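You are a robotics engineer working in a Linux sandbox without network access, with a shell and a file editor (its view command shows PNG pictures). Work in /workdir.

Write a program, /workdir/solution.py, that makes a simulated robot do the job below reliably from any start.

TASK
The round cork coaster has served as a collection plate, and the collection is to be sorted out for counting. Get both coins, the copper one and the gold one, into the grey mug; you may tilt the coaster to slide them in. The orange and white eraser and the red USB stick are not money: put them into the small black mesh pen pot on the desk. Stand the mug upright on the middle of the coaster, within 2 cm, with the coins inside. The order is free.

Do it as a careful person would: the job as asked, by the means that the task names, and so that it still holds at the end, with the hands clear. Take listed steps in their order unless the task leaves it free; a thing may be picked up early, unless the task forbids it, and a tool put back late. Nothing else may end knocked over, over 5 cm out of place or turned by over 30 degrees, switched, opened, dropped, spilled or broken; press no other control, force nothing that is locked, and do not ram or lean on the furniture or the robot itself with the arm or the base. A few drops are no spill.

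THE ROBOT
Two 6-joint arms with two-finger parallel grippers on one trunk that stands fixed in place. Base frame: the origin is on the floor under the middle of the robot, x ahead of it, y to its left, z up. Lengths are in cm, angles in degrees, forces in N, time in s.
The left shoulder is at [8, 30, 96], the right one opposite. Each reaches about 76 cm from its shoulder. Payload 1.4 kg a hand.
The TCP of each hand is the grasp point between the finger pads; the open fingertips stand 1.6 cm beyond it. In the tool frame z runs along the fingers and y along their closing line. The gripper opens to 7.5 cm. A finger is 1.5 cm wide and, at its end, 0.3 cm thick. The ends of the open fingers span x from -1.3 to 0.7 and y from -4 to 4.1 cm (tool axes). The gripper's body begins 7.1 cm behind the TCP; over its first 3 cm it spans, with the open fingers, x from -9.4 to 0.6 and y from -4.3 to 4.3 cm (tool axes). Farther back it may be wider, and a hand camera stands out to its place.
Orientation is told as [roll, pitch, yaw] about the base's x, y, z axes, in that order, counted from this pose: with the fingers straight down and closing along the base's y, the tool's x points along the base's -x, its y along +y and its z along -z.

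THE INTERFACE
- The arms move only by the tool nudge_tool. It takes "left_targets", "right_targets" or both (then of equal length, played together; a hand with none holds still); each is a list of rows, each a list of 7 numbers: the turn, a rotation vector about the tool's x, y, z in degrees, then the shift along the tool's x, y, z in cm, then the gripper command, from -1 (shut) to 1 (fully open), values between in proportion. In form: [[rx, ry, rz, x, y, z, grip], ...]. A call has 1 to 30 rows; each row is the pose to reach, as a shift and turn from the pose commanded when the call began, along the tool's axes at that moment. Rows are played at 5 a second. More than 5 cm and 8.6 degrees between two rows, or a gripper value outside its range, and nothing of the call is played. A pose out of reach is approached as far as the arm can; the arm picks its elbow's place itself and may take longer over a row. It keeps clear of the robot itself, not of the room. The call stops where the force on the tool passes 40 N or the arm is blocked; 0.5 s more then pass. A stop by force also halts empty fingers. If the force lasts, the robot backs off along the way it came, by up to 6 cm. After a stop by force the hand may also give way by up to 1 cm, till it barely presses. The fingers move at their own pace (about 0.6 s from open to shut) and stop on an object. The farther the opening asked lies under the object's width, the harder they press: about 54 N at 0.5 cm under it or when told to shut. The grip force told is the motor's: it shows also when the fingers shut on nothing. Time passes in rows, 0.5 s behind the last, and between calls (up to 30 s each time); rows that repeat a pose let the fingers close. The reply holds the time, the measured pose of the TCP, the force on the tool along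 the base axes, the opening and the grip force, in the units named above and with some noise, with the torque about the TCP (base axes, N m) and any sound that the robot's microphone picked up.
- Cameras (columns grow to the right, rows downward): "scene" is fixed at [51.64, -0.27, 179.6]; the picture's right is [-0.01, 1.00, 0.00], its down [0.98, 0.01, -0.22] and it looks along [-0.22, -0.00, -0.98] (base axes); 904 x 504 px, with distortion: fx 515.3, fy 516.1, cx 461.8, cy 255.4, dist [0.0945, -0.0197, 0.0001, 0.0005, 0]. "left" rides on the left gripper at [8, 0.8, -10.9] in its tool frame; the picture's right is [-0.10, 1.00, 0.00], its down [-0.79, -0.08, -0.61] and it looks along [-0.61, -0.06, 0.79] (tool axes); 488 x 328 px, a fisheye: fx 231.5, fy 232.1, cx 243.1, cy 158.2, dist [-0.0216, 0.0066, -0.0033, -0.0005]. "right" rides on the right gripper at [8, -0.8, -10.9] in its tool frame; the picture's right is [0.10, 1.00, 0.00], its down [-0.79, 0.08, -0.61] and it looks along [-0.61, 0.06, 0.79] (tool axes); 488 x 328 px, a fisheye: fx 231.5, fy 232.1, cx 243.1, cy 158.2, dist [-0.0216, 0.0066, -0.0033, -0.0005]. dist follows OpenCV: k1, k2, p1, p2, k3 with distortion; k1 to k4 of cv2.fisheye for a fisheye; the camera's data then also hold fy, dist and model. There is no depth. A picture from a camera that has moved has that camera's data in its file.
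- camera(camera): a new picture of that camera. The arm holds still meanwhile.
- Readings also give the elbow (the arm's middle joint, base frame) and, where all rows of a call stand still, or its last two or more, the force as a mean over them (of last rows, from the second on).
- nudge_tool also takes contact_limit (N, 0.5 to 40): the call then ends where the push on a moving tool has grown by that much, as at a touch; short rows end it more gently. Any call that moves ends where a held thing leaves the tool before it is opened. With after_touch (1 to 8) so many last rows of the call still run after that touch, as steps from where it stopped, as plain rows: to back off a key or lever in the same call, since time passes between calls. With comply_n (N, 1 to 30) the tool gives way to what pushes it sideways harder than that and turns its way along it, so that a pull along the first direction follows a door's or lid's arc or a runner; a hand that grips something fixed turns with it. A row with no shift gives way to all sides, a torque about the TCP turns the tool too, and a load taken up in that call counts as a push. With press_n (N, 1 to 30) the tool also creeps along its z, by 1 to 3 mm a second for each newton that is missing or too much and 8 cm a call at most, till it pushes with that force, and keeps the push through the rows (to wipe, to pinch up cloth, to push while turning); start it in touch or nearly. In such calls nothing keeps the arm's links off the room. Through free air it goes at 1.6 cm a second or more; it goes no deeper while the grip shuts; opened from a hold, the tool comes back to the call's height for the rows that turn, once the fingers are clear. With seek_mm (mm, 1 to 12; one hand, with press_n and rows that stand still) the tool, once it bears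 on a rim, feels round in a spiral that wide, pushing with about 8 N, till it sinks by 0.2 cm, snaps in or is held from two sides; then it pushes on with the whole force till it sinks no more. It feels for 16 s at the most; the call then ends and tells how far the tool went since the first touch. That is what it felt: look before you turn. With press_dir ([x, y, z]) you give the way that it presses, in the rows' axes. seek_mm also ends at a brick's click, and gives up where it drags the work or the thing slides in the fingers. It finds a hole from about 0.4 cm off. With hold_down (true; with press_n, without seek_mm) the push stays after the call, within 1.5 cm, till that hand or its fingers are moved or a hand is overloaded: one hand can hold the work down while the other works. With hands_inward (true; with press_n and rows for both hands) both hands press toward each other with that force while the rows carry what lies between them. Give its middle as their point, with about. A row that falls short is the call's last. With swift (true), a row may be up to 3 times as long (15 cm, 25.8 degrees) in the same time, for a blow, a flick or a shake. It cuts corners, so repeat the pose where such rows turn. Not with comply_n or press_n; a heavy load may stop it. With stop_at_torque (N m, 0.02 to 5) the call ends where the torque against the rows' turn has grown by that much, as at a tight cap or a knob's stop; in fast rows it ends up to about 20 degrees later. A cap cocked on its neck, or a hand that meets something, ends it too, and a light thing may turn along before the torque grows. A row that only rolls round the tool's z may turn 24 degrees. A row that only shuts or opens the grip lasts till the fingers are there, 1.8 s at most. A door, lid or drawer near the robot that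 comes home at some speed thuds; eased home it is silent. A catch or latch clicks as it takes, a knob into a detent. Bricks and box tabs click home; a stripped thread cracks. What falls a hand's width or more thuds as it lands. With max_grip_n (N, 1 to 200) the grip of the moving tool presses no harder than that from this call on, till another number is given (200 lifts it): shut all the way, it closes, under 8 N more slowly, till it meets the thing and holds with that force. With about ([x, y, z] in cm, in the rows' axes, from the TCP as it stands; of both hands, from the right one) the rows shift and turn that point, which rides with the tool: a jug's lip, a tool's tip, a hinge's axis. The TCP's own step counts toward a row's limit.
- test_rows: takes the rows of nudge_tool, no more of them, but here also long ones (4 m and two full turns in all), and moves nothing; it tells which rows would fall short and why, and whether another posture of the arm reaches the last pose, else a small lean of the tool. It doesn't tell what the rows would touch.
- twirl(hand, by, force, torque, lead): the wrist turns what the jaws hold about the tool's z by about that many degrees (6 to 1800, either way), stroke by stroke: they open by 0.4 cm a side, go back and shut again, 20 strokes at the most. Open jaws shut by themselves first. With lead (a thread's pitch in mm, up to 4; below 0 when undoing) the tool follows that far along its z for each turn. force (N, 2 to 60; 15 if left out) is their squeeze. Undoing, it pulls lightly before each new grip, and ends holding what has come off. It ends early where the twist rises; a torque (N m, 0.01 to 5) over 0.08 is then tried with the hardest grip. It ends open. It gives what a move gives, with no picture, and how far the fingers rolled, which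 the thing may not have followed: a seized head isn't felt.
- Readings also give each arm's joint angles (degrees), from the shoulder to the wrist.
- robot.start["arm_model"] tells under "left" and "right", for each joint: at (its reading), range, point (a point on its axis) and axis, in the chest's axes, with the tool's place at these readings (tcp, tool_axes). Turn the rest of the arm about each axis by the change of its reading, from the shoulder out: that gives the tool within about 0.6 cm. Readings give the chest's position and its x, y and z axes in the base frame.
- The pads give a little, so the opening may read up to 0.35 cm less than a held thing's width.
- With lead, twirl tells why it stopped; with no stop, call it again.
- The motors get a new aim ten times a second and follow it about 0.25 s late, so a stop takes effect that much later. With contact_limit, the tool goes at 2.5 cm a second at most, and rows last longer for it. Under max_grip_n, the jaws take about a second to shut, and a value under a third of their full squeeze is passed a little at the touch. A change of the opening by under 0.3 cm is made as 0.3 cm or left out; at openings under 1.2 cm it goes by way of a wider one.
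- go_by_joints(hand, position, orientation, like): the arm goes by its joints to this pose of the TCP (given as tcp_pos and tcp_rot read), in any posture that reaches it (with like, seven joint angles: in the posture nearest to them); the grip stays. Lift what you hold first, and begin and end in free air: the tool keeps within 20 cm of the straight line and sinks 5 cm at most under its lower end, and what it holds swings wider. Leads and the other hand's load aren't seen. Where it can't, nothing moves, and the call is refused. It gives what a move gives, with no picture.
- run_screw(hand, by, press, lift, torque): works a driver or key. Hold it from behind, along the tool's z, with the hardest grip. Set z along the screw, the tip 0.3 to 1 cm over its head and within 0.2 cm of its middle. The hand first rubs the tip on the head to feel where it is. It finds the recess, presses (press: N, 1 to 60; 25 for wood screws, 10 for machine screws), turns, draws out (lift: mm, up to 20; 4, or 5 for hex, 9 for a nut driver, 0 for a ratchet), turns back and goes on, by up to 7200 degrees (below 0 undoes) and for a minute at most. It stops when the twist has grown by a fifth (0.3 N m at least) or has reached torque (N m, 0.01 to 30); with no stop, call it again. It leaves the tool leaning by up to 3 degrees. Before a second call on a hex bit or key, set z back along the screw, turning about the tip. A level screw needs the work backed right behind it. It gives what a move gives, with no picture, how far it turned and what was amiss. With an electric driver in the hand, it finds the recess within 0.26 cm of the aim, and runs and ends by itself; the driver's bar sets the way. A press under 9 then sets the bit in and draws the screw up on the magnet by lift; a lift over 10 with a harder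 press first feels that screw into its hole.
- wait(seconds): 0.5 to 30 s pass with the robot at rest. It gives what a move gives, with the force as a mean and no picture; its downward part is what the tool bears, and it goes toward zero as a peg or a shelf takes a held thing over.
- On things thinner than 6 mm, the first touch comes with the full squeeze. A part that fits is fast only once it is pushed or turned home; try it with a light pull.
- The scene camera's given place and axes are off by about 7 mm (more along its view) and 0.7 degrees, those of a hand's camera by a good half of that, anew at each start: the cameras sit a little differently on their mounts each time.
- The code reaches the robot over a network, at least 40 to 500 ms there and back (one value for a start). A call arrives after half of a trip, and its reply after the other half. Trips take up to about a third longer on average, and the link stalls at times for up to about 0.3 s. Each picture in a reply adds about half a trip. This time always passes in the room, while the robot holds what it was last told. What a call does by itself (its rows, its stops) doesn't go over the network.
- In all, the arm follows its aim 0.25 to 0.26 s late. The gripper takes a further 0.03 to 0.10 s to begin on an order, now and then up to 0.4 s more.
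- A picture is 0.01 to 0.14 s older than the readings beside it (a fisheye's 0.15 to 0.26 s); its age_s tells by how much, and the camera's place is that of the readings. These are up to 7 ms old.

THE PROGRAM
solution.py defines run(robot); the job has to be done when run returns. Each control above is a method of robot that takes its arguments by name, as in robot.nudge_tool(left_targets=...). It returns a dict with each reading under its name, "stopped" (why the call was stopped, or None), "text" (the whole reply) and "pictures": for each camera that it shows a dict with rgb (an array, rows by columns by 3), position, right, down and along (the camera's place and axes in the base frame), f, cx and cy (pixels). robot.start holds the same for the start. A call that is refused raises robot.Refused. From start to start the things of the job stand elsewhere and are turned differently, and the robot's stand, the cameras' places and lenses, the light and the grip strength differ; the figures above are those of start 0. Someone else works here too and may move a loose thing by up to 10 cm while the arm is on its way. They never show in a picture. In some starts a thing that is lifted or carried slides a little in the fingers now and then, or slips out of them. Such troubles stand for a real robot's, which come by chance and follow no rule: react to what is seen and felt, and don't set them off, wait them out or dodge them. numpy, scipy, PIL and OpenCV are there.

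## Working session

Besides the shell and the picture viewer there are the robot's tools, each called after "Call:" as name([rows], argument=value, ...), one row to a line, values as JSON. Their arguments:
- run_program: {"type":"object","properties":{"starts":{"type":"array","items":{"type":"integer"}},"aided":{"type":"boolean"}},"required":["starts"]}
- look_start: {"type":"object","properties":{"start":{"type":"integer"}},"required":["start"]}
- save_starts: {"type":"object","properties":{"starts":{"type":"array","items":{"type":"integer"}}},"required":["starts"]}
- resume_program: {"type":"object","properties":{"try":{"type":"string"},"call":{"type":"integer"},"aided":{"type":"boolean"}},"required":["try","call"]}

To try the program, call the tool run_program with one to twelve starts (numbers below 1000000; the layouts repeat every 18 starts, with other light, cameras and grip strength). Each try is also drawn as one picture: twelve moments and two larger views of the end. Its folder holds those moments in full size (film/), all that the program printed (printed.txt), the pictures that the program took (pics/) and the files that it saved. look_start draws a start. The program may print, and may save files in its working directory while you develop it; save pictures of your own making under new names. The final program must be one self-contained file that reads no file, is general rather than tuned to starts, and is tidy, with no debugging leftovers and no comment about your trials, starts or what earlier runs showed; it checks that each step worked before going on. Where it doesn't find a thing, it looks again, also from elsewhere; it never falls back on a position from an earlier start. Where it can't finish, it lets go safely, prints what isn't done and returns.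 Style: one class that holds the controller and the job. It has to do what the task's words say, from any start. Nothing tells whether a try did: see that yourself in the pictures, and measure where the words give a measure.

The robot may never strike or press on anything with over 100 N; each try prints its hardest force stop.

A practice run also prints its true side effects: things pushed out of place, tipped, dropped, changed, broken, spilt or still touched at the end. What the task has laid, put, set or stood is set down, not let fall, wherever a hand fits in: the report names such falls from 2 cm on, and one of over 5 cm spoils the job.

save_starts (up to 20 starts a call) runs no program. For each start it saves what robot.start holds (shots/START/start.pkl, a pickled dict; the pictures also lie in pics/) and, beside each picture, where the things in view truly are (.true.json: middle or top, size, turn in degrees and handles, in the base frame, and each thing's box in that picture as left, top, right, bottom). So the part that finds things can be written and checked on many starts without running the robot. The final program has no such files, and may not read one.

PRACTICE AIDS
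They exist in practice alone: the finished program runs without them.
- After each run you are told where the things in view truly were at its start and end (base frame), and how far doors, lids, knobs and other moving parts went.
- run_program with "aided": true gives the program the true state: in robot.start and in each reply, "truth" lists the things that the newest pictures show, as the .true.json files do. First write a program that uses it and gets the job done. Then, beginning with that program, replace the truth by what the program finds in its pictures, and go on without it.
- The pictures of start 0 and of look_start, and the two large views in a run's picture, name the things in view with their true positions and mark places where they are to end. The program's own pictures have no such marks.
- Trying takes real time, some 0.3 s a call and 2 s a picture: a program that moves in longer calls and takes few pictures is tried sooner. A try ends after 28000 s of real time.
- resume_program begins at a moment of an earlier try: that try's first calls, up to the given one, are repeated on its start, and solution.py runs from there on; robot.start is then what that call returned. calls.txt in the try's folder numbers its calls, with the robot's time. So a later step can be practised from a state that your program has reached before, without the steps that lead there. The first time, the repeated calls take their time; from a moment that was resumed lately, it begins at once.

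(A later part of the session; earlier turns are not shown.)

View /workdir/dev/v.png

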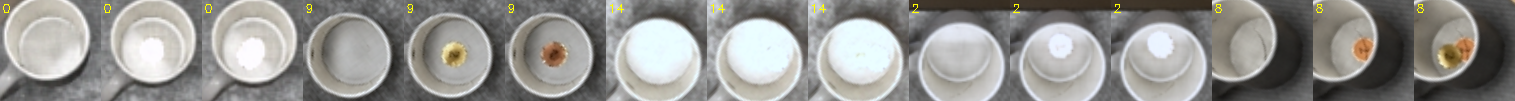

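```bash
cd /workdir; wc -l src/*.py; cat src/a_head.py; cat src/d_job.py
```

```text
   95 src/a_head.py
  363 src/b_vision.py
   99 src/c_arm.py
  771 src/d_job.py
 1328 total
"""Sorts out the collection plate: coins into the mug, the mug onto the coaster,
the eraser and the USB stick into the pen pot.

The scene camera finds the things roughly. Before every touch the hand's own camera
finds them again, because the arms stand a little off their readings and things get moved.
Lengths are in cm; angles are in degrees unless they are joint angles.
"""
import cv2
import numpy as np
from scipy.optimize import least_squares
from scipy.spatial.transform import Rotation

HANDS = ("left", "right")
UP = np.array([0.0, 0.0, 1.0])

# The desk and the things on it.
DESK = 75.0
COASTER_RADIUS, COASTER_THICK = 5.0, 0.6
COIN_RADIUS, COIN_THICK = 1.2, 0.2
MUG_RADIUS, MUG_WALL, MUG_HEIGHT = 3.9, 0.4, 9.5
MUG_MIDDLE = 0.6  # the handle draws the middle of the whole mug this far off its axis
POT_RADIUS, POT_HEIGHT = 4.0, 9.8
BARS = {  # whole length, length of the coloured part, width, height, hue of the coloured part
    "eraser": dict(length=6.2, coloured=4.0, width=2.2, height=1.2, hue=(14, 62), sleeve=True),
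    "USB stick": dict(length=5.4, coloured=4.2, width=1.8, height=0.8, hue=(-25, 13), sleeve=False),
}
THINGS = ("mug", "coaster", "pen pot", *BARS)

# The robot. Shapes of the hand are in tool axes, with y counted from the face of a finger.
FULL_OPEN, TIP = 7.5, 1.6
FINGER_FRONT = np.array([[0.55, 0.29, 1.6], [0.55, 0.45, 0.8], [0.55, 0.6, 0], [0.55, 0.77, -1],
                         [0.55, 1.18, -2], [0.55, 1.59, -3], [0.55, 2.02, -4], [0.55, 2.38, -5]])
FINGER_BACK = np.array([[-0.6, 0.03, 1.6], [-1.16, 0.05, 1], [-2.09, 0.08, 0], [-3.01, 0.13, -1],
                        [-3.93, 0.2, -2], [-4.85, 0.24, -3]])
PLATE_FRONT, PLATE_SIDE, PLATE_BOTTOM, PLATE_TOP = 16.3, 41.0, 85.0, 89.8
WORK_MIDDLE, WORK_REACH = np.array([42.0, -16.0, DESK]), 56
SHOULDERS, ARM_REACH = np.array([[8.0, 30.0], [8.0, -30.0]]), 70

# How things are handled.
TRAVEL_HEIGHT = 90.0
COIN_OPENING, RIM_OPENING = 3.7, 3.6
RIM_GRIP_DEPTH, MUG_LIFT = 2.4, 3.0
NEAR = 12  # a thing is first looked for within this distance of where it was last seen
COIN_IN_HAND = np.array([[-COIN_RADIUS, 0, TIP], [COIN_RADIUS, 0, TIP]])


# ------------------------------------------------------------------ geometry

def unit(degrees):
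    """Level unit vectors with the given headings."""
    angle = np.radians(degrees)
    return np.stack([np.cos(angle), np.sin(angle), np.zeros_like(angle)], -1)


def heading(vector):
    return np.degrees(np.arctan2(vector[..., 1], vector[..., 0]))


def wrapped(degrees, period=360):
    return (degrees + period / 2) % period - period / 2


def at_height(xy, z):
    return np.array([xy[0], xy[1], z], float)


def apart(a, b):
    """Level distance between two places."""
    return float(np.hypot(a[0] - b[0], a[1] - b[1]))


def turn(vector):
    return Rotation.from_rotvec(vector, degrees=True).as_matrix()


def turn_vector(matrix):
    return Rotation.from_matrix(matrix).as_rotvec(degrees=True)


def tool_axes(yaw, lean=0.0, roll=0.0):
    """The tool's axes as columns. With a positive lean the fingers point ahead along the yaw."""
    angles = np.stack(np.broadcast_arrays(roll, -lean, yaw), -1)
    return Rotation.from_euler("xyz", angles, degrees=True).as_matrix() @ np.diag([-1.0, 1, -1])


def along_line(corners, count):
    """Points spread over each piece of a polyline."""
    share = (np.arange(count) + 0.5) / count
    return (corners[:-1, None] + np.diff(corners, axis=0)[:, None] * share[:, None]).reshape(-1, 3)


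def on_fingers(points, opening):
    """Points of one finger's shape, placed on both fingers."""
    return np.vstack([(points + [0, opening / 2, 0]) * [1, side, 1] for side in (-1, 1)])


class Sorter:
    """Drives the arms and does the job.

    Places are kept in the scene camera's frame. Each hand has a shift and a tilt that lead
    from its readings to that frame. A step that goes wrong raises RuntimeError and is tried again.
    """

    def __init__(self, robot):
        self.robot, self.reading = robot, robot.start
        self.arms = {hand: arm_of(robot.start, hand) for hand in HANDS}
        self.home = {hand: self.read_pose(hand) for hand in HANDS}
        self.opening = dict.fromkeys(HANDS, FULL_OPEN)
        self.shift = {hand: np.zeros(3) for hand in HANDS}
        self.tilt = {hand: np.eye(3) for hand in HANDS}
        self.mounts = {hand: [] for hand in HANDS}
        self.levelled = set()
        self.places, self.yaws = {}, {}
        self.coins, self.no_coins, self.coins_in_mug = [], [], 0
        self.held = self.first_view = self.last_tool = None
        self.taken, self.failed_tools = set(), []

    # -------------------------------------------------------------- moving

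    def read_pose(self, hand):
        roll, pitch, yaw = self.reading[f"{hand}_tcp_rot"]
        return np.array(self.reading[f"{hand}_tcp_pos"], float), tool_axes(yaw, -pitch, roll)

    def pose(self, hand):
        position, tool = self.read_pose(hand)
        return position + self.shift[hand], self.tilt[hand] @ tool

    def solve(self, hand, positions, tools):
        return inverse(self.arms[hand], positions - self.shift[hand], self.tilt[hand].T @ tools)

    def send(self, hand, rows, **options):
        """Plays rows of a turn and a shift. False if they were cut short."""
        grip = 2 * self.opening[hand] / FULL_OPEN - 1
        targets = [[float(value) for value in (*row, grip)] for row in rows]
        try:
            self.reading = self.robot.nudge_tool(**{f"{hand}_targets": targets}, **options)
        except self.robot.Refused as refusal:
            raise RuntimeError(f"a move was refused: {refusal}") from refusal
        stopped = self.reading["stopped"]
        if self.held and self.held["hand"] == hand:
            if stopped:
                self.reading = self.robot.wait(seconds=1.0)
            if self.reading[f"{hand}_opening"] < 0.4 * self.held["width"]:
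                name, self.held = self.held["name"], None
                raise RuntimeError(f"the {name} slipped out of the fingers")
        if stopped and "left the tool" not in stopped:
            raise RuntimeError(f"the {hand} hand was {stopped}")
        return not stopped

    def play(self, hand, path, pace=3.0):
        poses = in_rows(self.pose(hand), path, pace)
        for first in range(0, len(poses), 26):
            position, tool = self.pose(hand)
            rows = [np.r_[turn_vector(tool.T @ t), tool.T @ (p - position)] for p, t in poses[first:first + 26]]
            if not self.send(hand, rows):
                return

    def move(self, hand, position, tool, within=0.3, pace=2.0):
        """Goes straight to a pose, and makes up for what the soft joints leave of the way."""
        for attempt in range(5):
            now, now_tool = self.pose(hand)
            miss, twist = np.linalg.norm(position - now), angle_between(tool, now_tool)
            if miss < within and twist < 1 + 2 * within:
                return
            if attempt < 4:
                self.play(hand, [(position, tool)], pace)
        if miss > 1.3 or twist > 5:
            raise RuntimeError(f"the {hand} hand stays {miss:.1f} cm and {twist:.0f} degrees off its aim")

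    def rise(self, hand, by):
        position, tool = self.pose(hand)
        self.move(hand, position + by * UP, tool, within=1.0, pace=1.2)

    def column(self, hand, position, tool):
        """Poses from this one straight up to the travel height, leaning outward where the arm needs it."""
        if position[2] > TRAVEL_HEIGHT - 0.7:
            return [(position, tool)]
        heights = np.linspace(position[2], TRAVEL_HEIGHT, int((TRAVEL_HEIGHT - position[2]) / 2) + 2)[1:]
        sideways = unit(heading(position - self.arms[hand]["points"][0]) - 90)
        tools = turn(np.outer(np.arange(0, 46, 3), sideways)) @ tool
        positions = np.array([at_height(position, z) for z in heights for _ in tools])
        reached = self.solve(hand, positions, np.tile(tools, (len(heights), 1, 1)))[1].reshape(len(heights), -1)
        return [(position, tool)] + [(at_height(position, z), tools[row.argmax()]) for z, row in zip(heights, reached)]

    def travel(self, hand, position, tool, within=0.3):
        """Goes to a pose over the tops of the things on the desk."""
        now, now_tool = self.pose(hand)
        if apart(now, position) > 2.5 or angle_between(tool, now_tool) > 20:
            ascent, top = self.column(hand, now, now_tool), self.column(hand, position, tool)[-1]
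            ends = self.solve(hand, *map(np.array, zip(ascent[-1], top)))[0]
            steps = int(np.degrees(np.abs(ends[1] - ends[0]).max()) / 4.5) + 2
            positions, tools = forward(self.arms[hand], np.linspace(*ends, steps)[1:-1])[:2]
            across = [(at_height(p, max(p[2], TRAVEL_HEIGHT - 0.5)), self.tilt[hand] @ t)
                      for p, t in zip(positions + self.shift[hand], tools)]
            self.play(hand, ascent[1:] + across + [top])
            self.move(hand, *top, within=1.2)
        if self.pose(hand)[0][2] > position[2] + 4:
            self.lower(hand, position, tool, within=2.0)
        self.move(hand, position, tool, within)

    def lower(self, hand, position, tool, within=0.5):
        """Goes down in short steps, and gives up as soon as something bears the hand."""
        column = self.column(hand, position, tool)[::-1]
        path = in_rows(column[0], column, 0.4)
        for _ in range(16):
            height = self.pose(hand)[0][2]
            if height < position[2] + within:
                return
            self.play(hand, [next((pose for pose in path if pose[0][2] < height - 1.5), path[-1])], 1.0)
            if self.reading[f"{hand}_wrist_force"][2] > 9:
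                break
        raise RuntimeError(f"something is in the way under the {hand} hand")

    def press_down(self, hand, rows=10, slide=np.zeros(3), force=3, **options):
        """Goes down to a touch and bears on it lightly, for a number of rows that may also slide along."""
        tool = self.pose(hand)[1]
        steps = [np.r_[0, 0, 0, tool.T @ slide * (k + 1) / rows] for k in range(rows)]
        self.send(hand, steps, press_n=force, press_dir=(-tool.T @ UP).tolist(), **options)

    def set_fingers(self, hand, opening, **options):
        self.opening[hand] = min(opening, FULL_OPEN)
        self.send(hand, [np.zeros(6)] * 2, **options)

    def grasp(self, hand, name, widths, force, shape, pressing=False):
        """Shuts the fingers and checks that they hold a thing of the right width. Its shape is in the base frame."""
        before = self.opening[hand]
        if pressing:
            self.opening[hand] = 0.0
            self.press_down(hand, rows=6, max_grip_n=force)
        self.set_fingers(hand, 0.0, max_grip_n=force)
        width = self.reading[f"{hand}_opening"]
        if not widths[0] < width < widths[1]:
            self.set_fingers(hand, before)
            raise RuntimeError(f"the fingers missed the {name}: they shut to {width:.1f} cm")
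        position, tool = self.pose(hand)
        self.taken.add(name)
        self.held = dict(hand=hand, name=name, width=width, pose=(position, tool), shape=(shape - position) @ tool)

    def holds(self, name):
        return self.held is not None and self.held["name"] == name

    def release(self, hand, gap):
        width, self.held = self.held["width"], None
        self.set_fingers(hand, width + gap)
        if self.reading[f"{hand}_opening"] < min(width + gap / 2, FULL_OPEN - 0.2):
            self.set_fingers(hand, width + gap)

    def park(self, hand):
        position, tool = self.home[hand]
        if np.linalg.norm(self.read_pose(hand)[0] - position) > 2.5:
            self.travel(hand, position + self.shift[hand], self.tilt[hand] @ tool, within=1.0)

    # -------------------------------------------------------------- planning

    def room(self, hand, positions, tools, opening, target, load):
        """For each pose, how much room the hand and its load have beyond a safety margin."""
        shape, radii = hand_shape(hand, opening)
        shape, radii = np.vstack([shape, load]), np.r_[radii, np.zeros(len(load))]
        points = positions[:, None] + shape @ tools.swapaxes(1, 2)
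        read = (positions - self.shift[hand])[:, None] + shape @ (self.tilt[hand].T @ tools).swapaxes(1, 2)
        plate = np.maximum(np.abs(read) - [PLATE_FRONT, PLATE_SIDE, PLATE_TOP], 0)
        gaps = [np.linalg.norm(plate, axis=-1) - 0.4, np.where(radii > 0, points[..., 2] - DESK - 2.2, 99)]
        other, other_tool = self.pose(HANDS[hand == "left"])
        for *middle, radius in ((0, 0, -3, 6), (-4.4, 0, -11, 8), (8, 0, -11, 4)):
            gaps.append(np.linalg.norm(points - other - other_tool @ middle, axis=-1) - radius)
        for name, radius, wall in (("mug", MUG_RADIUS, MUG_WALL), ("pen pot", POT_RADIUS, 0.3)):
            if name in self.places and target != f"carried {name}":
                margin = 0.5 if name == target else 1.2
                gaps.append(distance_to_tube(points, self.places[name], radius, wall) - margin)
                if name == "mug" and name in self.yaws:
                    gaps += [np.linalg.norm(points - point, axis=-1) - 1.0 - margin
                             for point in handle_points(self.places[name], self.yaws[name])]
        return (np.min(gaps, axis=0) - radii).min(1)

    def pose_costs(self, hand, positions, tools, opening, target=None, load=np.zeros((0, 3))):
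        """How awkward each pose is: infinite if out of reach or in something's way."""
        joints, reached = self.solve(hand, positions, tools)
        low, high = self.arms[hand]["limits"].T
        strain = np.clip(1 - np.degrees(np.minimum(joints - low, high - joints)) / 14, 0, 1)
        room = self.room(hand, positions, tools, opening, target, load)
        stretch = np.linalg.norm((positions - self.arms[hand]["points"][0])[:, :2], axis=1) - 42
        cost = (strain ** 2).sum(1) + np.clip(1 - room / 2, 0, 1) ** 2 + (np.maximum(stretch, 0) / 20) ** 2
        return np.where(reached & (room > 0), cost, np.inf)

    def best_of(self, hand, costs, tools, **plan):
        """The cheapest option. It favours the hand's present heading and shuns grips that have failed."""
        swing = np.abs(wrapped(heading(tools[:, :, 1]) - heading(self.pose(hand)[1][:, 1])))
        costs = costs + 0.002 * swing + 0.2 * (swing > 12)
        for tool in self.failed_tools:
            costs = costs + 0.5 * (angle_between(tools, tool) < 20)
        best = costs.argmin()
        return dict({key: values[best] for key, values in plan.items()}, hand=hand, cost=costs[best], tool=tools[best])

    def outward(self, hand, place):
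        return heading(place - self.arms[hand]["points"][0])

    def plan_look(self, hand, place):
        """A pose above a place, from which the hand's camera sees it."""
        yaws, leans = choices(self.outward(hand, place) + np.arange(-60, 61, 20), np.arange(0, 46, 5))
< truncated lines 306-567 >
...-------------------- approaching and taking

    def workable(self, plan, job):
        if np.isinf(plan["cost"]):
            raise RuntimeError(f"the {plan['hand']} arm has no way to {job}")
        self.last_tool = plan["tool"]
        return plan

    def home_in(self, hand, make_plan, look, job, above=None):
        """Goes above the planned pose and looks, until the look leaves the plan standing. It notes the view there."""
        view = None
        for _ in range(6):
            plan = self.workable(make_plan(), job)
            position, tool = plan["position"], plan["tool"]
            position, tool = (position + above * UP, tool) if above else self.column(hand, position, tool)[-1]
            now, now_tool = self.pose(hand)
            if view and apart(now, position) < 2.2 and angle_between(tool, now_tool) < 18:
                return dict(plan, view=view)
            self.opening[hand] = plan.get("opening", self.opening[hand])
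            self.travel(hand, position, tool, within=0.4 if above else 0.9)
            view = look()
        raise RuntimeError(f"the {hand} hand finds no steady way to {job}")

    def look_at(self, hand, name):
        """Finds a thing from a hand above it, and gives the view."""
        return self.home_in(hand, lambda: self.plan_look(hand, self.places[name]), lambda: self.look_again(hand, name),
                            f"look at the {name}")["view"]

    def straddle(self, hand, name, plan, look, slack):
        """Sets the open fingertips down on both sides of a thing, and corrects them by what the camera then shows."""
        position, tool = plan["position"], plan["tool"]
        self.opening[hand] = plan["opening"]
        for _ in range(3):
            self.move(hand, position + 1.6 * UP, tool, within=0.2)
            self.press_down(hand)
            too_high = self.pose(hand)[0][2] - position[2]
            if too_high > 1.3:
                raise RuntimeError(f"the fingertips came down on something {too_high:.1f} cm high")
            self.shift[hand][2] -= too_high
            look()
            now, now_tool = self.pose(hand)
            miss = (self.places[name] - now - now_tool @ plan["aim"]) * [1, 1, 0]
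            across = abs(miss @ tool[:, 1])
            DEBUG.append(('high', round(float(too_high), 2), (miss @ tool).round(2)[:2].tolist()))
            if across < slack[1] and np.linalg.norm(miss) < slack[0] + across:
                return
            position = at_height(now + miss, position[2])
            self.rise(hand, 1.6)
        raise RuntimeError(f"the fingertips don't come to stand beside the {name}")

    def drop_into(self, hand, name, gap):
        """Brings the held thing over the mug or the pen pot, lowers it as far as it fits and lets go."""
        def make_plan():
            return self.plan_drop(hand, name, self.held["shape"], self.held["width"] + gap)

        def look():
            view = self.look_again(hand, name)
            if self.held["name"] in BARS:
                self.check_load(view)
            return view

        plan = self.home_in(hand, make_plan, look, f"reach into the {name}")
        position, tool = plan["position"], plan["tool"]
        self.move(hand, at_height(position, max(position[2] + 1, self.places[name][2] + 3.2)), tool, within=0.2)
        self.lower(hand, position, tool, within=0.7)
        self.release(hand, gap)
        self.rise(hand, 4)

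    # -------------------------------------------------------------- the job

    def move_coin(self):
        """Takes one coin to the mug. True once both are in."""
        self.survey("coaster", "mug")
        hand, coin = self.coin_on_coaster() or self.coin_on_desk()
        self.pinch(hand, coin)
        self.drop_into(hand, "mug", 0.7)
        self.coins_in_mug += 1
        return self.coins_in_mug == 2

    def coin_hand(self, place):
        """Chooses and readies the hand for a coin near a place."""
        def cost(hand):
            return min(self.plan_pinch(hand, place)["cost"], 9) + self.plan_drop(hand, "mug", COIN_IN_HAND, 3.0)["cost"]

        self.coins = []
        hand = self.best_hand(cost, "take a coin to the mug")
        self.level(hand)
        self.opening[hand] = COIN_OPENING
        return hand

    def coin_on_coaster(self):
        """A hand and the coin on the coaster that is easiest to take, or None."""
        hand = self.coin_hand(self.places["coaster"])
        for _ in range(3):
            view = self.look_at(hand, "coaster")
            self.coins = self.spot_coins(view, self.places["coaster"], COASTER_RADIUS - 0.5)
            if not self.coins:
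                return None
            costs = [self.plan_pinch(hand, coin)["cost"] for coin in self.coins]
            if min(costs) < 2.5 or self.places["coaster"][0] > PLATE_FRONT + 8:
                break
            self.pull_coaster(hand)
        return hand, self.coins[int(np.argmin(costs))]

    def coin_on_desk(self):
        """A hand and a coin that has come to lie on the desk."""
        for view in self.views_round():
            for place in self.stray_coins(view):
                if min(self.plan_pinch(hand, place)["cost"] for hand in HANDS) > 9:
                    continue
                self.park_both()
                hand = self.coin_hand(place)
                plan = self.workable(self.plan_look(hand, place), "look at the stray coin")
                self.travel(hand, plan["position"], plan["tool"], within=1.0)
                self.coins = self.spot_coins(self.view(hand), place, 3.5)
                if self.coins:
                    return hand, self.coins[0]
                self.no_coins.append(place)
                self.park(hand)
        raise RuntimeError("no coin is to be seen on the coaster or the desk")

    def pull_coaster(self, hand):
        """Draws the coaster out from under the robot's plate with the fingertips."""
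        coaster, pull = self.places["coaster"], np.array([3.3, 0, 0])
        ways, yaws = choices(np.arange(-60, 61, 15), np.arange(-90, 91, 15))
        spots, tools = coaster + 3 * unit(ways), tool_axes(yaws)
        positions = spots + TIP * UP
        costs = (ways / 60) ** 2 + sum(self.pose_costs(hand, positions + shift, tools, 1.5) for shift in (0, pull))
        for coin in self.coins:
            costs += 5 * (np.linalg.norm(spots - coin, axis=1) < COIN_RADIUS + 1.5)
        plan = self.workable(self.best_of(hand, costs, tools, position=positions), "pull the coaster clear")
        self.opening[hand] = 1.5
        self.travel(hand, plan["position"] + 1.6 * UP, plan["tool"])
        self.press_down(hand)
        self.press_down(hand, rows=12, slide=pull, force=4)
        self.rise(hand, 3)

    def pinch(self, hand, coin):
        def look():
            view = self.view(hand)
            if self.floor_under(coin) > DESK and self.pose(hand)[0][2] > DESK + 4:
                self.spot(view, "coaster", 6)
            found = self.spot_coins(view, self.places["coin"], 1.9)
            if not found:
                raise RuntimeError("the coin isn't where it was")
            self.places["coin"] = found[0]
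            return view

        self.places["coin"] = coin
        plan = self.home_in(hand, lambda: self.plan_pinch(hand, self.places["coin"]), look, "pinch the coin", above=3)
        self.straddle(hand, "coin", plan, look, slack=(0.25, 0.45))
        self.grasp(hand, "coin", (1.8, 2.7), 200, cylinder(self.places["coin"], COIN_RADIUS, 0), pressing=True)
        self.rise(hand, 3)

    def place_mug(self):
        """Stands the mug on the coaster. True once the scene camera shows it on the middle."""
        def goal(swing=0):
            return self.places["coaster"] + MUG_HEIGHT * UP - MUG_MIDDLE * unit(self.yaws["mug"] + swing)

        self.survey("mug", "coaster")
        if apart(self.places["mug"], goal()) < 0.75:
            return True
        hand = self.best_hand(lambda h: self.plan_mug_move(h, goal())["cost"], "carry the mug to the coaster")
        self.level(hand)
        self.opening[hand] = RIM_OPENING
        plan = self.home_in(hand, lambda: self.plan_mug_move(hand, goal()), lambda: self.look_again(hand, "mug"),
                            "carry the mug to the coaster")
        self.move(hand, plan["position"] + (RIM_GRIP_DEPTH + 1) * UP, plan["tool"], within=0.2)
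        self.lower(hand, plan["position"], plan["tool"])
        rim, swing = self.places["mug"], turn(plan["swing"] * UP)
        self.grasp(hand, "mug", (0.1, 1.5), 200, cylinder(rim, MUG_RADIUS + 0.2, MUG_HEIGHT))
        position, tool = self.pose(hand)
        offset, tool = swing @ (position - rim), swing @ tool
        self.rise(hand, MUG_LIFT)
        for _ in range(4):
            before = goal(plan["swing"])
            self.carry(hand, before + offset + (MUG_LIFT - 0.4) * UP, tool)
            if not self.spot(self.view(hand), "coaster"):
                self.notice_moves("coaster")
            if apart(before, goal(plan["swing"])) < 2:
                break
        self.move(hand, goal(plan["swing"]) + offset + 1.5 * UP, tool, within=0.2)
        self.places["mug"], self.yaws["mug"] = goal(plan["swing"]), self.yaws["mug"] + plan["swing"]
        self.set_down(hand, RIM_OPENING - 0.6)
        return False

    def carry(self, hand, position, tool):
        """Carries the mug low over the desk, slowly and straight."""
        way = in_rows(self.pose(hand), [(position, tool)], 3.0)
        if np.isinf(self.pose_costs(hand, *map(np.array, zip(*way)), 1.0, "carried mug", self.held["shape"])).any():
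            raise RuntimeError("the mug can't be carried straight there")
        self.move(hand, position, tool, within=0.5, pace=1.2)

    def set_down(self, hand, gap):
        self.press_down(hand, rows=14)
        self.release(hand, gap)
        self.rise(hand, 4)

    def stow(self, name):
        """Puts the eraser or the USB stick into the pen pot. True once it is seen in there."""
        view = self.survey("pen pot")
        seen = self.spot(view, name) or self.spot(view, name, None)
        if not seen or apart(self.places[name], self.places["pen pot"]) < POT_RADIUS:
            if name in self.taken and (seen or self.in_pot(view, name)):
                return True
            self.survey(name)
        bar = BARS[name]
        load = box([-bar["length"] / 2, bar["length"] / 2], [-bar["width"] / 2, bar["width"] / 2], [TIP - 0.5])
        hand = self.best_hand(lambda h: self.plan_bar_grip(h, name)["cost"] + self.plan_drop(h, "pen pot", load, 3)["cost"],
                              f"take the {name} to the pen pot")
        self.level(hand)
        self.take_bar(hand, name)
        self.drop_into(hand, "pen pot", 0.9)
        return False

    def bar_shape(self, name, middle, yaw):
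        bar = BARS[name]
        corners = box([-0.5, 0, 0.5], [-0.5, 0.5], [-0.5, 0.5]) * [bar["length"], bar["width"], bar["height"]]
        return middle + corners @ turn(yaw * UP).T

    def take_bar(self, hand, name):
        self.look_at(hand, name)
        plan = self.home_in(hand, lambda: self.plan_bar_grip(hand, name), lambda: self.look_again(hand, name),
                            f"take the {name}", above=3)
        by_ends = plan["width"] == BARS[name]["length"]
        self.straddle(hand, name, plan, lambda: self.spot(self.view(hand), name, 4), (0.45 if by_ends else 0.9, 0.7))
        self.grasp(hand, name, (BARS[name]["height"] - 0.4, plan["width"] + 0.8), 25,
                   self.bar_shape(name, self.places[name], self.yaws[name]))
        self.rise(hand, 3)

    def check_load(self, view):
        """Notes where the held bar now sits in the fingers, by viewing it as if the hand were where it took it."""
        name, (position, tool) = self.held["name"], self.held["pose"]
        found = find_bar(dict(posed(view["unposed"], position, tool), clear=view["past load"]), name, position, 3)
        if found and apart(found[0], position + tool @ self.held["shape"].mean(0)) < 2:
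            self.held["shape"] = (self.bar_shape(name, *found) - position) @ tool

    def in_pot(self, view, name):
        """Whether a thing's colour shows inside the pen pot, if need be from a hand above it."""
        def shows(view):
            pot = self.places["pen pot"]
            rgb, seen, points = plan_view(view, pot, POT_RADIUS, DESK + 1, 0.15)
            seen &= np.linalg.norm((points - pot)[..., :2], axis=-1) < POT_RADIUS - 0.2
            area = ((colour_of(blurred(rgb, 1.5), name) > 16) & seen).sum() * 0.15 ** 2
            DEBUG.append(('area', round(area, 1)))
            return area > 1.5

        if shows(view):
            return True
        hand = self.nearest_hand("pen pot")
        return shows(posed(self.look_at(hand, "pen pot")["unposed"], *self.pose(hand)))

    def put_back(self):
        """Sets whatever is held down where it was taken from."""
        if not self.held:
            return
        hand, (position, tool) = self.held["hand"], self.held["pose"]
        try:
            if self.held["name"] == "mug":
                self.carry(hand, position + (MUG_LIFT - 0.4) * UP, tool)
            else:
                self.travel(hand, position + 1.5 * UP, tool)
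        finally:
            if self.held:
                self.set_down(hand, 1.5)

    def persist(self, step, tries):
        """Repeats a step till it tells that its part of the job is done."""
        self.failed_tools = []
        for _ in range(tries):
            try:
                self.put_back()
                if step():
                    return True
            except RuntimeError as trouble:
                print(f"Setback: {trouble}.")
                if self.last_tool is not None:
                    self.failed_tools.append(self.last_tool)
                self.last_tool = None
        return False

    def prepare(self):
        """Finds everything, and levels the hand that will reach for the pen pot while the mug stands near it."""
        self.survey("mug", "coaster", "pen pot")
        self.level(self.nearest_hand("pen pot"))
        return True

    def park_both(self):
        for hand in HANDS:
            self.park(hand)
        return True

    def run(self):
        self.persist(self.prepare, 2)
        parts = {"the coins aren't both in the mug": (self.move_coin, 10),
                 "the mug isn't on the middle of the coaster": (self.place_mug, 7),
                 "the eraser isn't in the pen pot": (lambda: self.stow("eraser"), 7),
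                 "the USB stick isn't in the pen pot": (lambda: self.stow("USB stick"), 7)}
        undone = [text for text, (step, tries) in parts.items() if not self.persist(step, tries)]
        if not self.persist(self.park_both, 3):
            undone.append("the hands aren't back at their places")
        print("Not done: " + "; ".join(undone) + "." if undone else "The job is done.")


def run(robot):
    Sorter(robot).run()
```

```bash
cd /workdir; sed -n 205,480p src/d_job.py
```

```text
        tools, back = tool_axes(yaws, leans), np.tan(np.radians(leans)) * max(0.0, TRAVEL_HEIGHT - place[2] - 5)
        positions = at_height(place, TRAVEL_HEIGHT) - back[:, None] * unit(yaws)
        costs = leans / 40 + self.pose_costs(hand, positions, tools, FULL_OPEN)
        return self.best_of(hand, costs, tools, position=positions)

    def plan_pinch(self, hand, coin):
        """How to pinch a coin by its edge, with both fingertips on the surface that it lies on."""
        floor, coaster = self.floor_under(coin), self.places["coaster"]
        yaws, leans = choices(self.outward(hand, coin) + np.arange(-105, 106, 7.5), [0, 8, 16, 24, 32])
        tools, aims = tool_axes(yaws, leans), np.c_[np.minimum(leans / 40, 0.4), 0 * leans, TIP + 0 * leans]
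        positions = resting_positions(coin, floor, tools, aims, COIN_OPENING)
        costs = leans / 6 + sum(self.pose_costs(hand, positions + z * UP, tools, COIN_OPENING) for z in (0, 3))
        for side in (-90, 90):
            tips = coin + (COIN_OPENING / 2 + 0.15) * unit(yaws + side)
            inside = COASTER_RADIUS - np.linalg.norm((tips - coaster)[:, :2], axis=1)
            costs += 2 * np.clip(1 - (inside if floor > DESK else -inside), 0, 2)
            for other in self.coins:
                if apart(other, coin) > 1:
                    costs += 2 * np.clip(COIN_RADIUS + 1.3 - np.linalg.norm((tips - other)[:, :2], axis=1), 0, 2)
        count = len(yaws)
        return self.best_of(hand, costs, tools, position=positions, aim=aims, floor=[floor] * count,
                            opening=[COIN_OPENING] * count)

    def plan_bar_grip(self, hand, name):
        """How to take the eraser or the USB stick: by its sides if the arm allows, else by its ends."""
        bar, place = BARS[name], self.places[name]
        plans = []
        for quarter, width, skews, extra in ((0, bar["width"], [-14, -7, 0, 7, 14], 0), (90, bar["length"], [0], 1.2)):
            flips, skews, leans, rolls = choices([0, 180], skews, np.arange(4, 41, 4), [-12, -6, 0, 6, 12])
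            tools, aims = tool_axes(self.yaws[name] + quarter + flips + skews, leans, rolls), np.tile([0, 0, 1.15], (len(flips), 1))
            opening = min(width + 1.7, FULL_OPEN)
            positions = resting_positions(place, DESK, tools, aims, opening)
            costs = extra + (skews / 16) ** 2 + (rolls * opening / 50) ** 2 + ((leans - 12) / 35) ** 2
            costs += sum(self.pose_costs(hand, positions + z * UP, tools, opening) for z in (0, 3)) / 2
            count = len(flips)
            plans.append(self.best_of(hand, costs, tools, position=positions, aim=aims, floor=[DESK] * count,
                                      opening=[opening] * count, width=[width] * count))
        return min(plans, key=lambda plan: plan["cost"])

    def plan_drop(self, hand, name, load, opening):
        """How to hold a load over the middle of the mug or the pen pot, as deep inside as it fits."""
        rim = self.places[name]
        yaws, leans, depths = choices(self.outward(hand, rim) + np.arange(-60, 61, 15), np.arange(5, 51, 5),
                                      [-0.8, 1.0, 1.6, 2.2, 2.8])
        tools = tool_axes(yaws, leans)
        positions = rim - tools @ load.mean(0)
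        positions[:, 2] = rim[2] - depths - (tools[:, 2] @ np.vstack([load, finger_shape(opening)]).T).min(1)
        costs = ((leans - 20) / 30) ** 2 - 0.6 * depths + self.pose_costs(hand, positions, tools, opening, name, load)
        return self.best_of(hand, costs, tools, position=positions)

    def plan_mug_move(self, hand, goal):
        """How to take the mug by its wall and carry it upright till its rim's middle is at the goal."""
        rim = self.places["mug"]
        yaws, sides, leans, swings = choices(self.outward(hand, rim) + np.arange(-90, 91, 15), [-90, 90],
                                             np.arange(0, 46, 7.5), [-50, -25, 0, 25, 50])
        tools, spokes = tool_axes(yaws, leans), (MUG_RADIUS - MUG_WALL / 2) * unit(yaws + sides)
        offsets = spokes - tools @ [0, 0, TIP] - RIM_GRIP_DEPTH * UP
        costs = ((leans - 18) / 30) ** 2 + (swings / 70) ** 2
        costs += 3 * np.clip(1 - np.abs(wrapped(yaws + sides - self.yaws["mug"])) / 80, 0, 1)
        costs += 3 * (goal[0] + 7.5 * unit(self.yaws["mug"] + swings)[:, 0] < PLATE_FRONT + 2)
        costs += self.pose_costs(hand, rim + offsets, tools, RIM_OPENING, "mug")
        for share, lift in ((0, MUG_LIFT), (0.5, MUG_LIFT), (1, MUG_LIFT), (1, 0)):
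            swing, middle = turn(np.outer(share * swings, UP)), rim + share * (goal - rim) + lift * UP
            positions = middle + (swing @ offsets[..., None])[..., 0]
            costs += self.pose_costs(hand, positions, swing @ tools, RIM_OPENING, "carried mug") / 2
        return self.best_of(hand, costs, tools, position=rim + offsets, swing=swings)

    def best_hand(self, cost, job):
        costs = {hand: cost(hand) for hand in HANDS}
        hand = min(costs, key=costs.get)
        if np.isinf(costs[hand]):
            raise RuntimeError(f"neither arm can {job}")
        return hand

    def nearest_hand(self, name):
        return self.best_hand(lambda hand: self.plan_look(hand, self.places[name])["cost"], f"reach the {name}")

    # -------------------------------------------------------------- seeing

    def view(self, camera):
        """A new picture, with the camera's corrected place and a mask of what the robot itself hides."""
        if camera in HANDS:
            self.reading = self.robot.wait(seconds=0.5)
        picture = self.robot.camera(camera=camera)["pictures"][camera]
        view = dict(picture, rgb=balanced(picture["rgb"]), camera=camera, position=np.array(picture["position"]),
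                    axes=np.column_stack([picture[key] for key in ("right", "down", "along")]),
                    clear=np.ones(picture["rgb"].shape[:2], np.float32))
        return self.hand_view(camera, view) if camera in HANDS else self.scene_view(view)

    def scene_view(self, view):
        hide(view, box([-8, PLATE_FRONT], [-PLATE_SIDE, 0, PLATE_SIDE], [PLATE_BOTTOM, PLATE_TOP]))
        for hand, arm in self.arms.items():
            joints = np.radians(np.array(self.reading[f"{hand}_joint angles"])[None, arm["used"]])
            points = forward(arm, joints)[2][0]
            for link in zip(points[:-1], points[1:]):
                hide(view, np.vstack([cylinder(end, 5.0, 0) for end in link]))
            position, tool = self.read_pose(hand)
            hide(view, position + hand_shape(hand, self.reading[f"{hand}_opening"])[0] @ tool.T)
        return dict(view, pivot=view["position"], doubt=(0, 0), clear=cv2.erode(view["clear"], np.ones((9, 9))))

    def hand_view(self, hand, view):
        position, tool = self.read_pose(hand)
        opening = self.reading[f"{hand}_opening"]
        view.update(position=tool.T @ (view["position"] - position), axes=tool.T @ view["axes"])
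        if opening > FULL_OPEN - 0.1 and len(self.mounts[hand]) < 3:
            self.mounts[hand].append(mount_shift(view, opening))
        if self.mounts[hand]:
            view["position"] = view["position"] + max(self.mounts[hand], key=lambda found: found[1])[0]
        view["clear"][:] = 0
        cv2.circle(view["clear"], (int(view["cx"]), int(view["cy"])), int(view["f"]), 1, -1)
        for finger in np.split(finger_shape(opening), 2):
            hide(view, finger)
        hide(view, box([-9.4, 0.6], np.linspace(-6, 6, 7), [-7.1, -12]))
        view["past load"] = view["clear"].copy()
        if self.held and self.held["hand"] == hand:
            hide(view, self.held["shape"])
        view["clear"] = cv2.erode(view["clear"], np.ones((5, 5)))
        view["doubt"] = (2, 0.6) if hand in self.levelled else (4, 1.2)
        return dict(posed(view, *self.pose(hand)), unposed=view)

    def floor_under(self, place):
        on_coaster = "coaster" in self.places and apart(place, self.places["coaster"]) < COASTER_RADIUS - 0.4
        return DESK + COASTER_THICK * on_coaster

    def news(self, view, *places):
        """A scene view that is blocked wherever it still looks as it did at first, except round the given places."""
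        now, before = (blurred(log_colours(v["rgb"]), 1.5) for v in (view, self.first_view))
        change = np.abs(now - before - np.median(now - before, axis=(0, 1))).max(-1)
        changed = ((change > 0.12) | (self.first_view["clear"] == 0)).astype(np.float32)
        for place in places:
            cv2.circle(changed, project(view, place).astype(int).tolist(), 18, 1, -1)
        return dict(view, clear=view["clear"] * cv2.dilate(changed, np.ones((21, 21))))

    def spot(self, view, name, reach=NEAR):
        """Looks for a thing round its last place or, without a reach, anywhere in the view, and notes its place."""
        camera = view["camera"]
        if reach and name in self.places:
            centre = self.places[name]
        else:
            centre, reach = (WORK_MIDDLE, WORK_REACH) if camera == "scene" else (self.pose(camera)[0], 16)
        if camera in HANDS:
            view = posed(view["unposed"], *self.pose(camera))
        place = (self.spot_bar if name in BARS else self.spot_round_thing)(view, name, centre, reach)
        if place is None:
            return False
        if camera in HANDS and name in self.places:
            shift = self.shift[camera] + (self.places[name] - place) * [1, 1, 0]
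            if apart(self.places[name], place) < 3.5 and np.hypot(*shift[:2]) < 5:
                self.shift[camera] = shift  # the thing wasn't moved: it is the hand that stands off
                return True
        self.places[name] = place
        return True

    def spot_bar(self, view, name, centre, reach):
        if view["camera"] == "scene" and name in self.taken:
            view = self.news(view, self.places[name])
        found = find_bar(view, name, centre, reach)
        if found is None:
            return None
        place, self.yaws[name] = found
        return place

    def spot_round_thing(self, view, name, centre, reach):
        """The middle of a round thing's top. In a hand's view it also shows the hand's true tilt and height."""
        camera = view["camera"]
        if name == "coaster" and "mug" in self.places and not self.holds("mug"):
            view = dict(view, clear=view["clear"].copy())
            hide(view, cylinder(self.places["mug"], MUG_RADIUS + 0.1, MUG_HEIGHT))
        floor = self.floor_under(self.places["mug"]) if "mug" in self.places else DESK
        found = find_round_thing(view, name, centre, reach, floor)
        if found is None:
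            return None
        place, error = found
        if camera in HANDS:
            self.tilt[camera] = turn([*error[:2], 0]) @ self.tilt[camera]
            self.shift[camera][2] += error[2]
        if name == "mug" and (camera == "scene" or name not in self.yaws):
            scores = handle_scores(corrected(view, error), place)
            if scores.max() > 0.07 or name not in self.yaws:
                self.yaws[name] = 10.0 * scores.argmax()
        return place

    def spot_coins(self, view, centre, reach):
        """Notes the coins that a hand's view shows round a place."""
        view = posed(view["unposed"], *self.pose(view["camera"]))
        on_coaster = self.floor_under(centre) > DESK
        score, points = coin_scores(view, centre, reach, self.places["coaster"] if on_coaster else None)
        score[np.linalg.norm((points - centre)[..., :2], axis=-1) > reach] = 0
        return peaks(score, points, 0.28, 1.6 * COIN_RADIUS)

    def stray_coins(self, view):
        """Coin-like spots on the desk that weren't there at first and haven't been looked at closely."""
        if view["camera"] == "scene":
            score, points = coin_scores(self.news(view), WORK_MIDDLE, WORK_REACH)
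        else:
            score, points = coin_scores(view, self.pose(view["camera"])[0], NEAR)
        for place in self.no_coins + [self.places[name] for name in ("mug", "pen pot", "coaster") if name in self.places]:
            score[np.linalg.norm((points - place)[..., :2], axis=-1) < 4] = 0
        return peaks(score, points, 0.6, 2 * COIN_RADIUS)

    def views_round(self, place=None):
        """Views of the desk: with the arms parked, then with each arm elsewhere, the one nearer to a place first."""
        self.park_both()
        yield self.view("scene")
        for hand in HANDS if place is not None and place[1] > 0 else HANDS[::-1]:
            inward = 1 if hand == "right" else -1
            base = self.arms[hand]["points"][0]
            for way, reach in ((50, 32), (25, 46), (0, 26), (-30, 34))[:4 if hand == "right" else 2]:
                position = at_height(base + reach * unit(inward * way), TRAVEL_HEIGHT + 2)
                self.travel(hand, position, tool_axes(inward * way, reach - 26), within=1.0)
                yield self.view("scene")
                yield self.view(hand)
            self.park(hand)

    def survey(self, *needed):
        """Finds the needed things anew, and the tall things too if the first view shows them. Gives that view."""
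        missing, first = set(needed), None
        for view in self.views_round(self.places.get(needed[0])):
            for name in THINGS:
                if name in missing or (first is None and name not in BARS):
                    if self.spot(view, name) or (name in missing & set(self.places) and self.spot(view, name, None)):
                        missing.discard(name)
            first = first or view
            self.first_view = self.first_view or view
            if not missing:
                if view is not first:
                    self.park_both()
                return first
        raise RuntimeError(f"the {' and the '.join(sorted(missing))} can't be seen")

    def notice_moves(self, *names):
        """Notes the new places of things that the scene camera shows to have been moved. Gives their names."""
        view, moved = self.view("scene"), []
        for name in THINGS:
            if name in names and name in self.places:
                place, yaw = self.places[name], self.yaws.get(name)
                if self.spot(view, name) and apart(place, self.places[name]) > 3:
                    moved.append(name)
                else:
                    self.places[name], self.yaws[name] = place, yaw
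        return moved

    def look_again(self, hand, name):
        """Finds a thing from the hand. Failing that, the scene camera has to show that it was moved."""
        moved = self.notice_moves(name, "pen pot", *["mug"] * (not self.holds("mug")))
        view = self.view(hand)
        if not self.spot(view, name) and name not in moved:
            raise RuntimeError(f"the {hand} hand doesn't see the {name}")
        return view

    def level(self, hand):
        """Learns where a hand's camera sits, from the open fingers, and how the hand is tilted, from a round thing."""
        if hand in self.levelled:
            return
        self.set_fingers(hand, FULL_OPEN)
        self.view(hand)
        unclear = {"mug": 0, "pen pot": 1, "coaster": 9 if self.floor_under(self.places["mug"]) > DESK else 0}
        self.look_at(hand, min(unclear.keys() & self.places.keys(),
                               key=lambda name: self.plan_look(hand, self.places[name])["cost"] + unclear[name]))
        self.levelled.add(hand)

    # -------------------------------------------------------------- approaching and taking

    def workable(self, plan, job):
        if np.isinf(plan["cost"]):
            raise RuntimeError(f"the {plan['hand']} arm has no way to {job}")
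        self.last_tool = plan["tool"]
        return plan

    def home_in(self, hand, make_plan, look, job, above=None):
        """Goes above the planned pose and looks, until the look leaves the plan standing. It notes the view there."""
        view = None
        for _ in range(6):
            plan = self.workable(make_plan(), job)
            position, tool = plan["position"], plan["tool"]
            position, tool = (position + above * UP, tool) if above else self.column(hand, position, tool)[-1]
```

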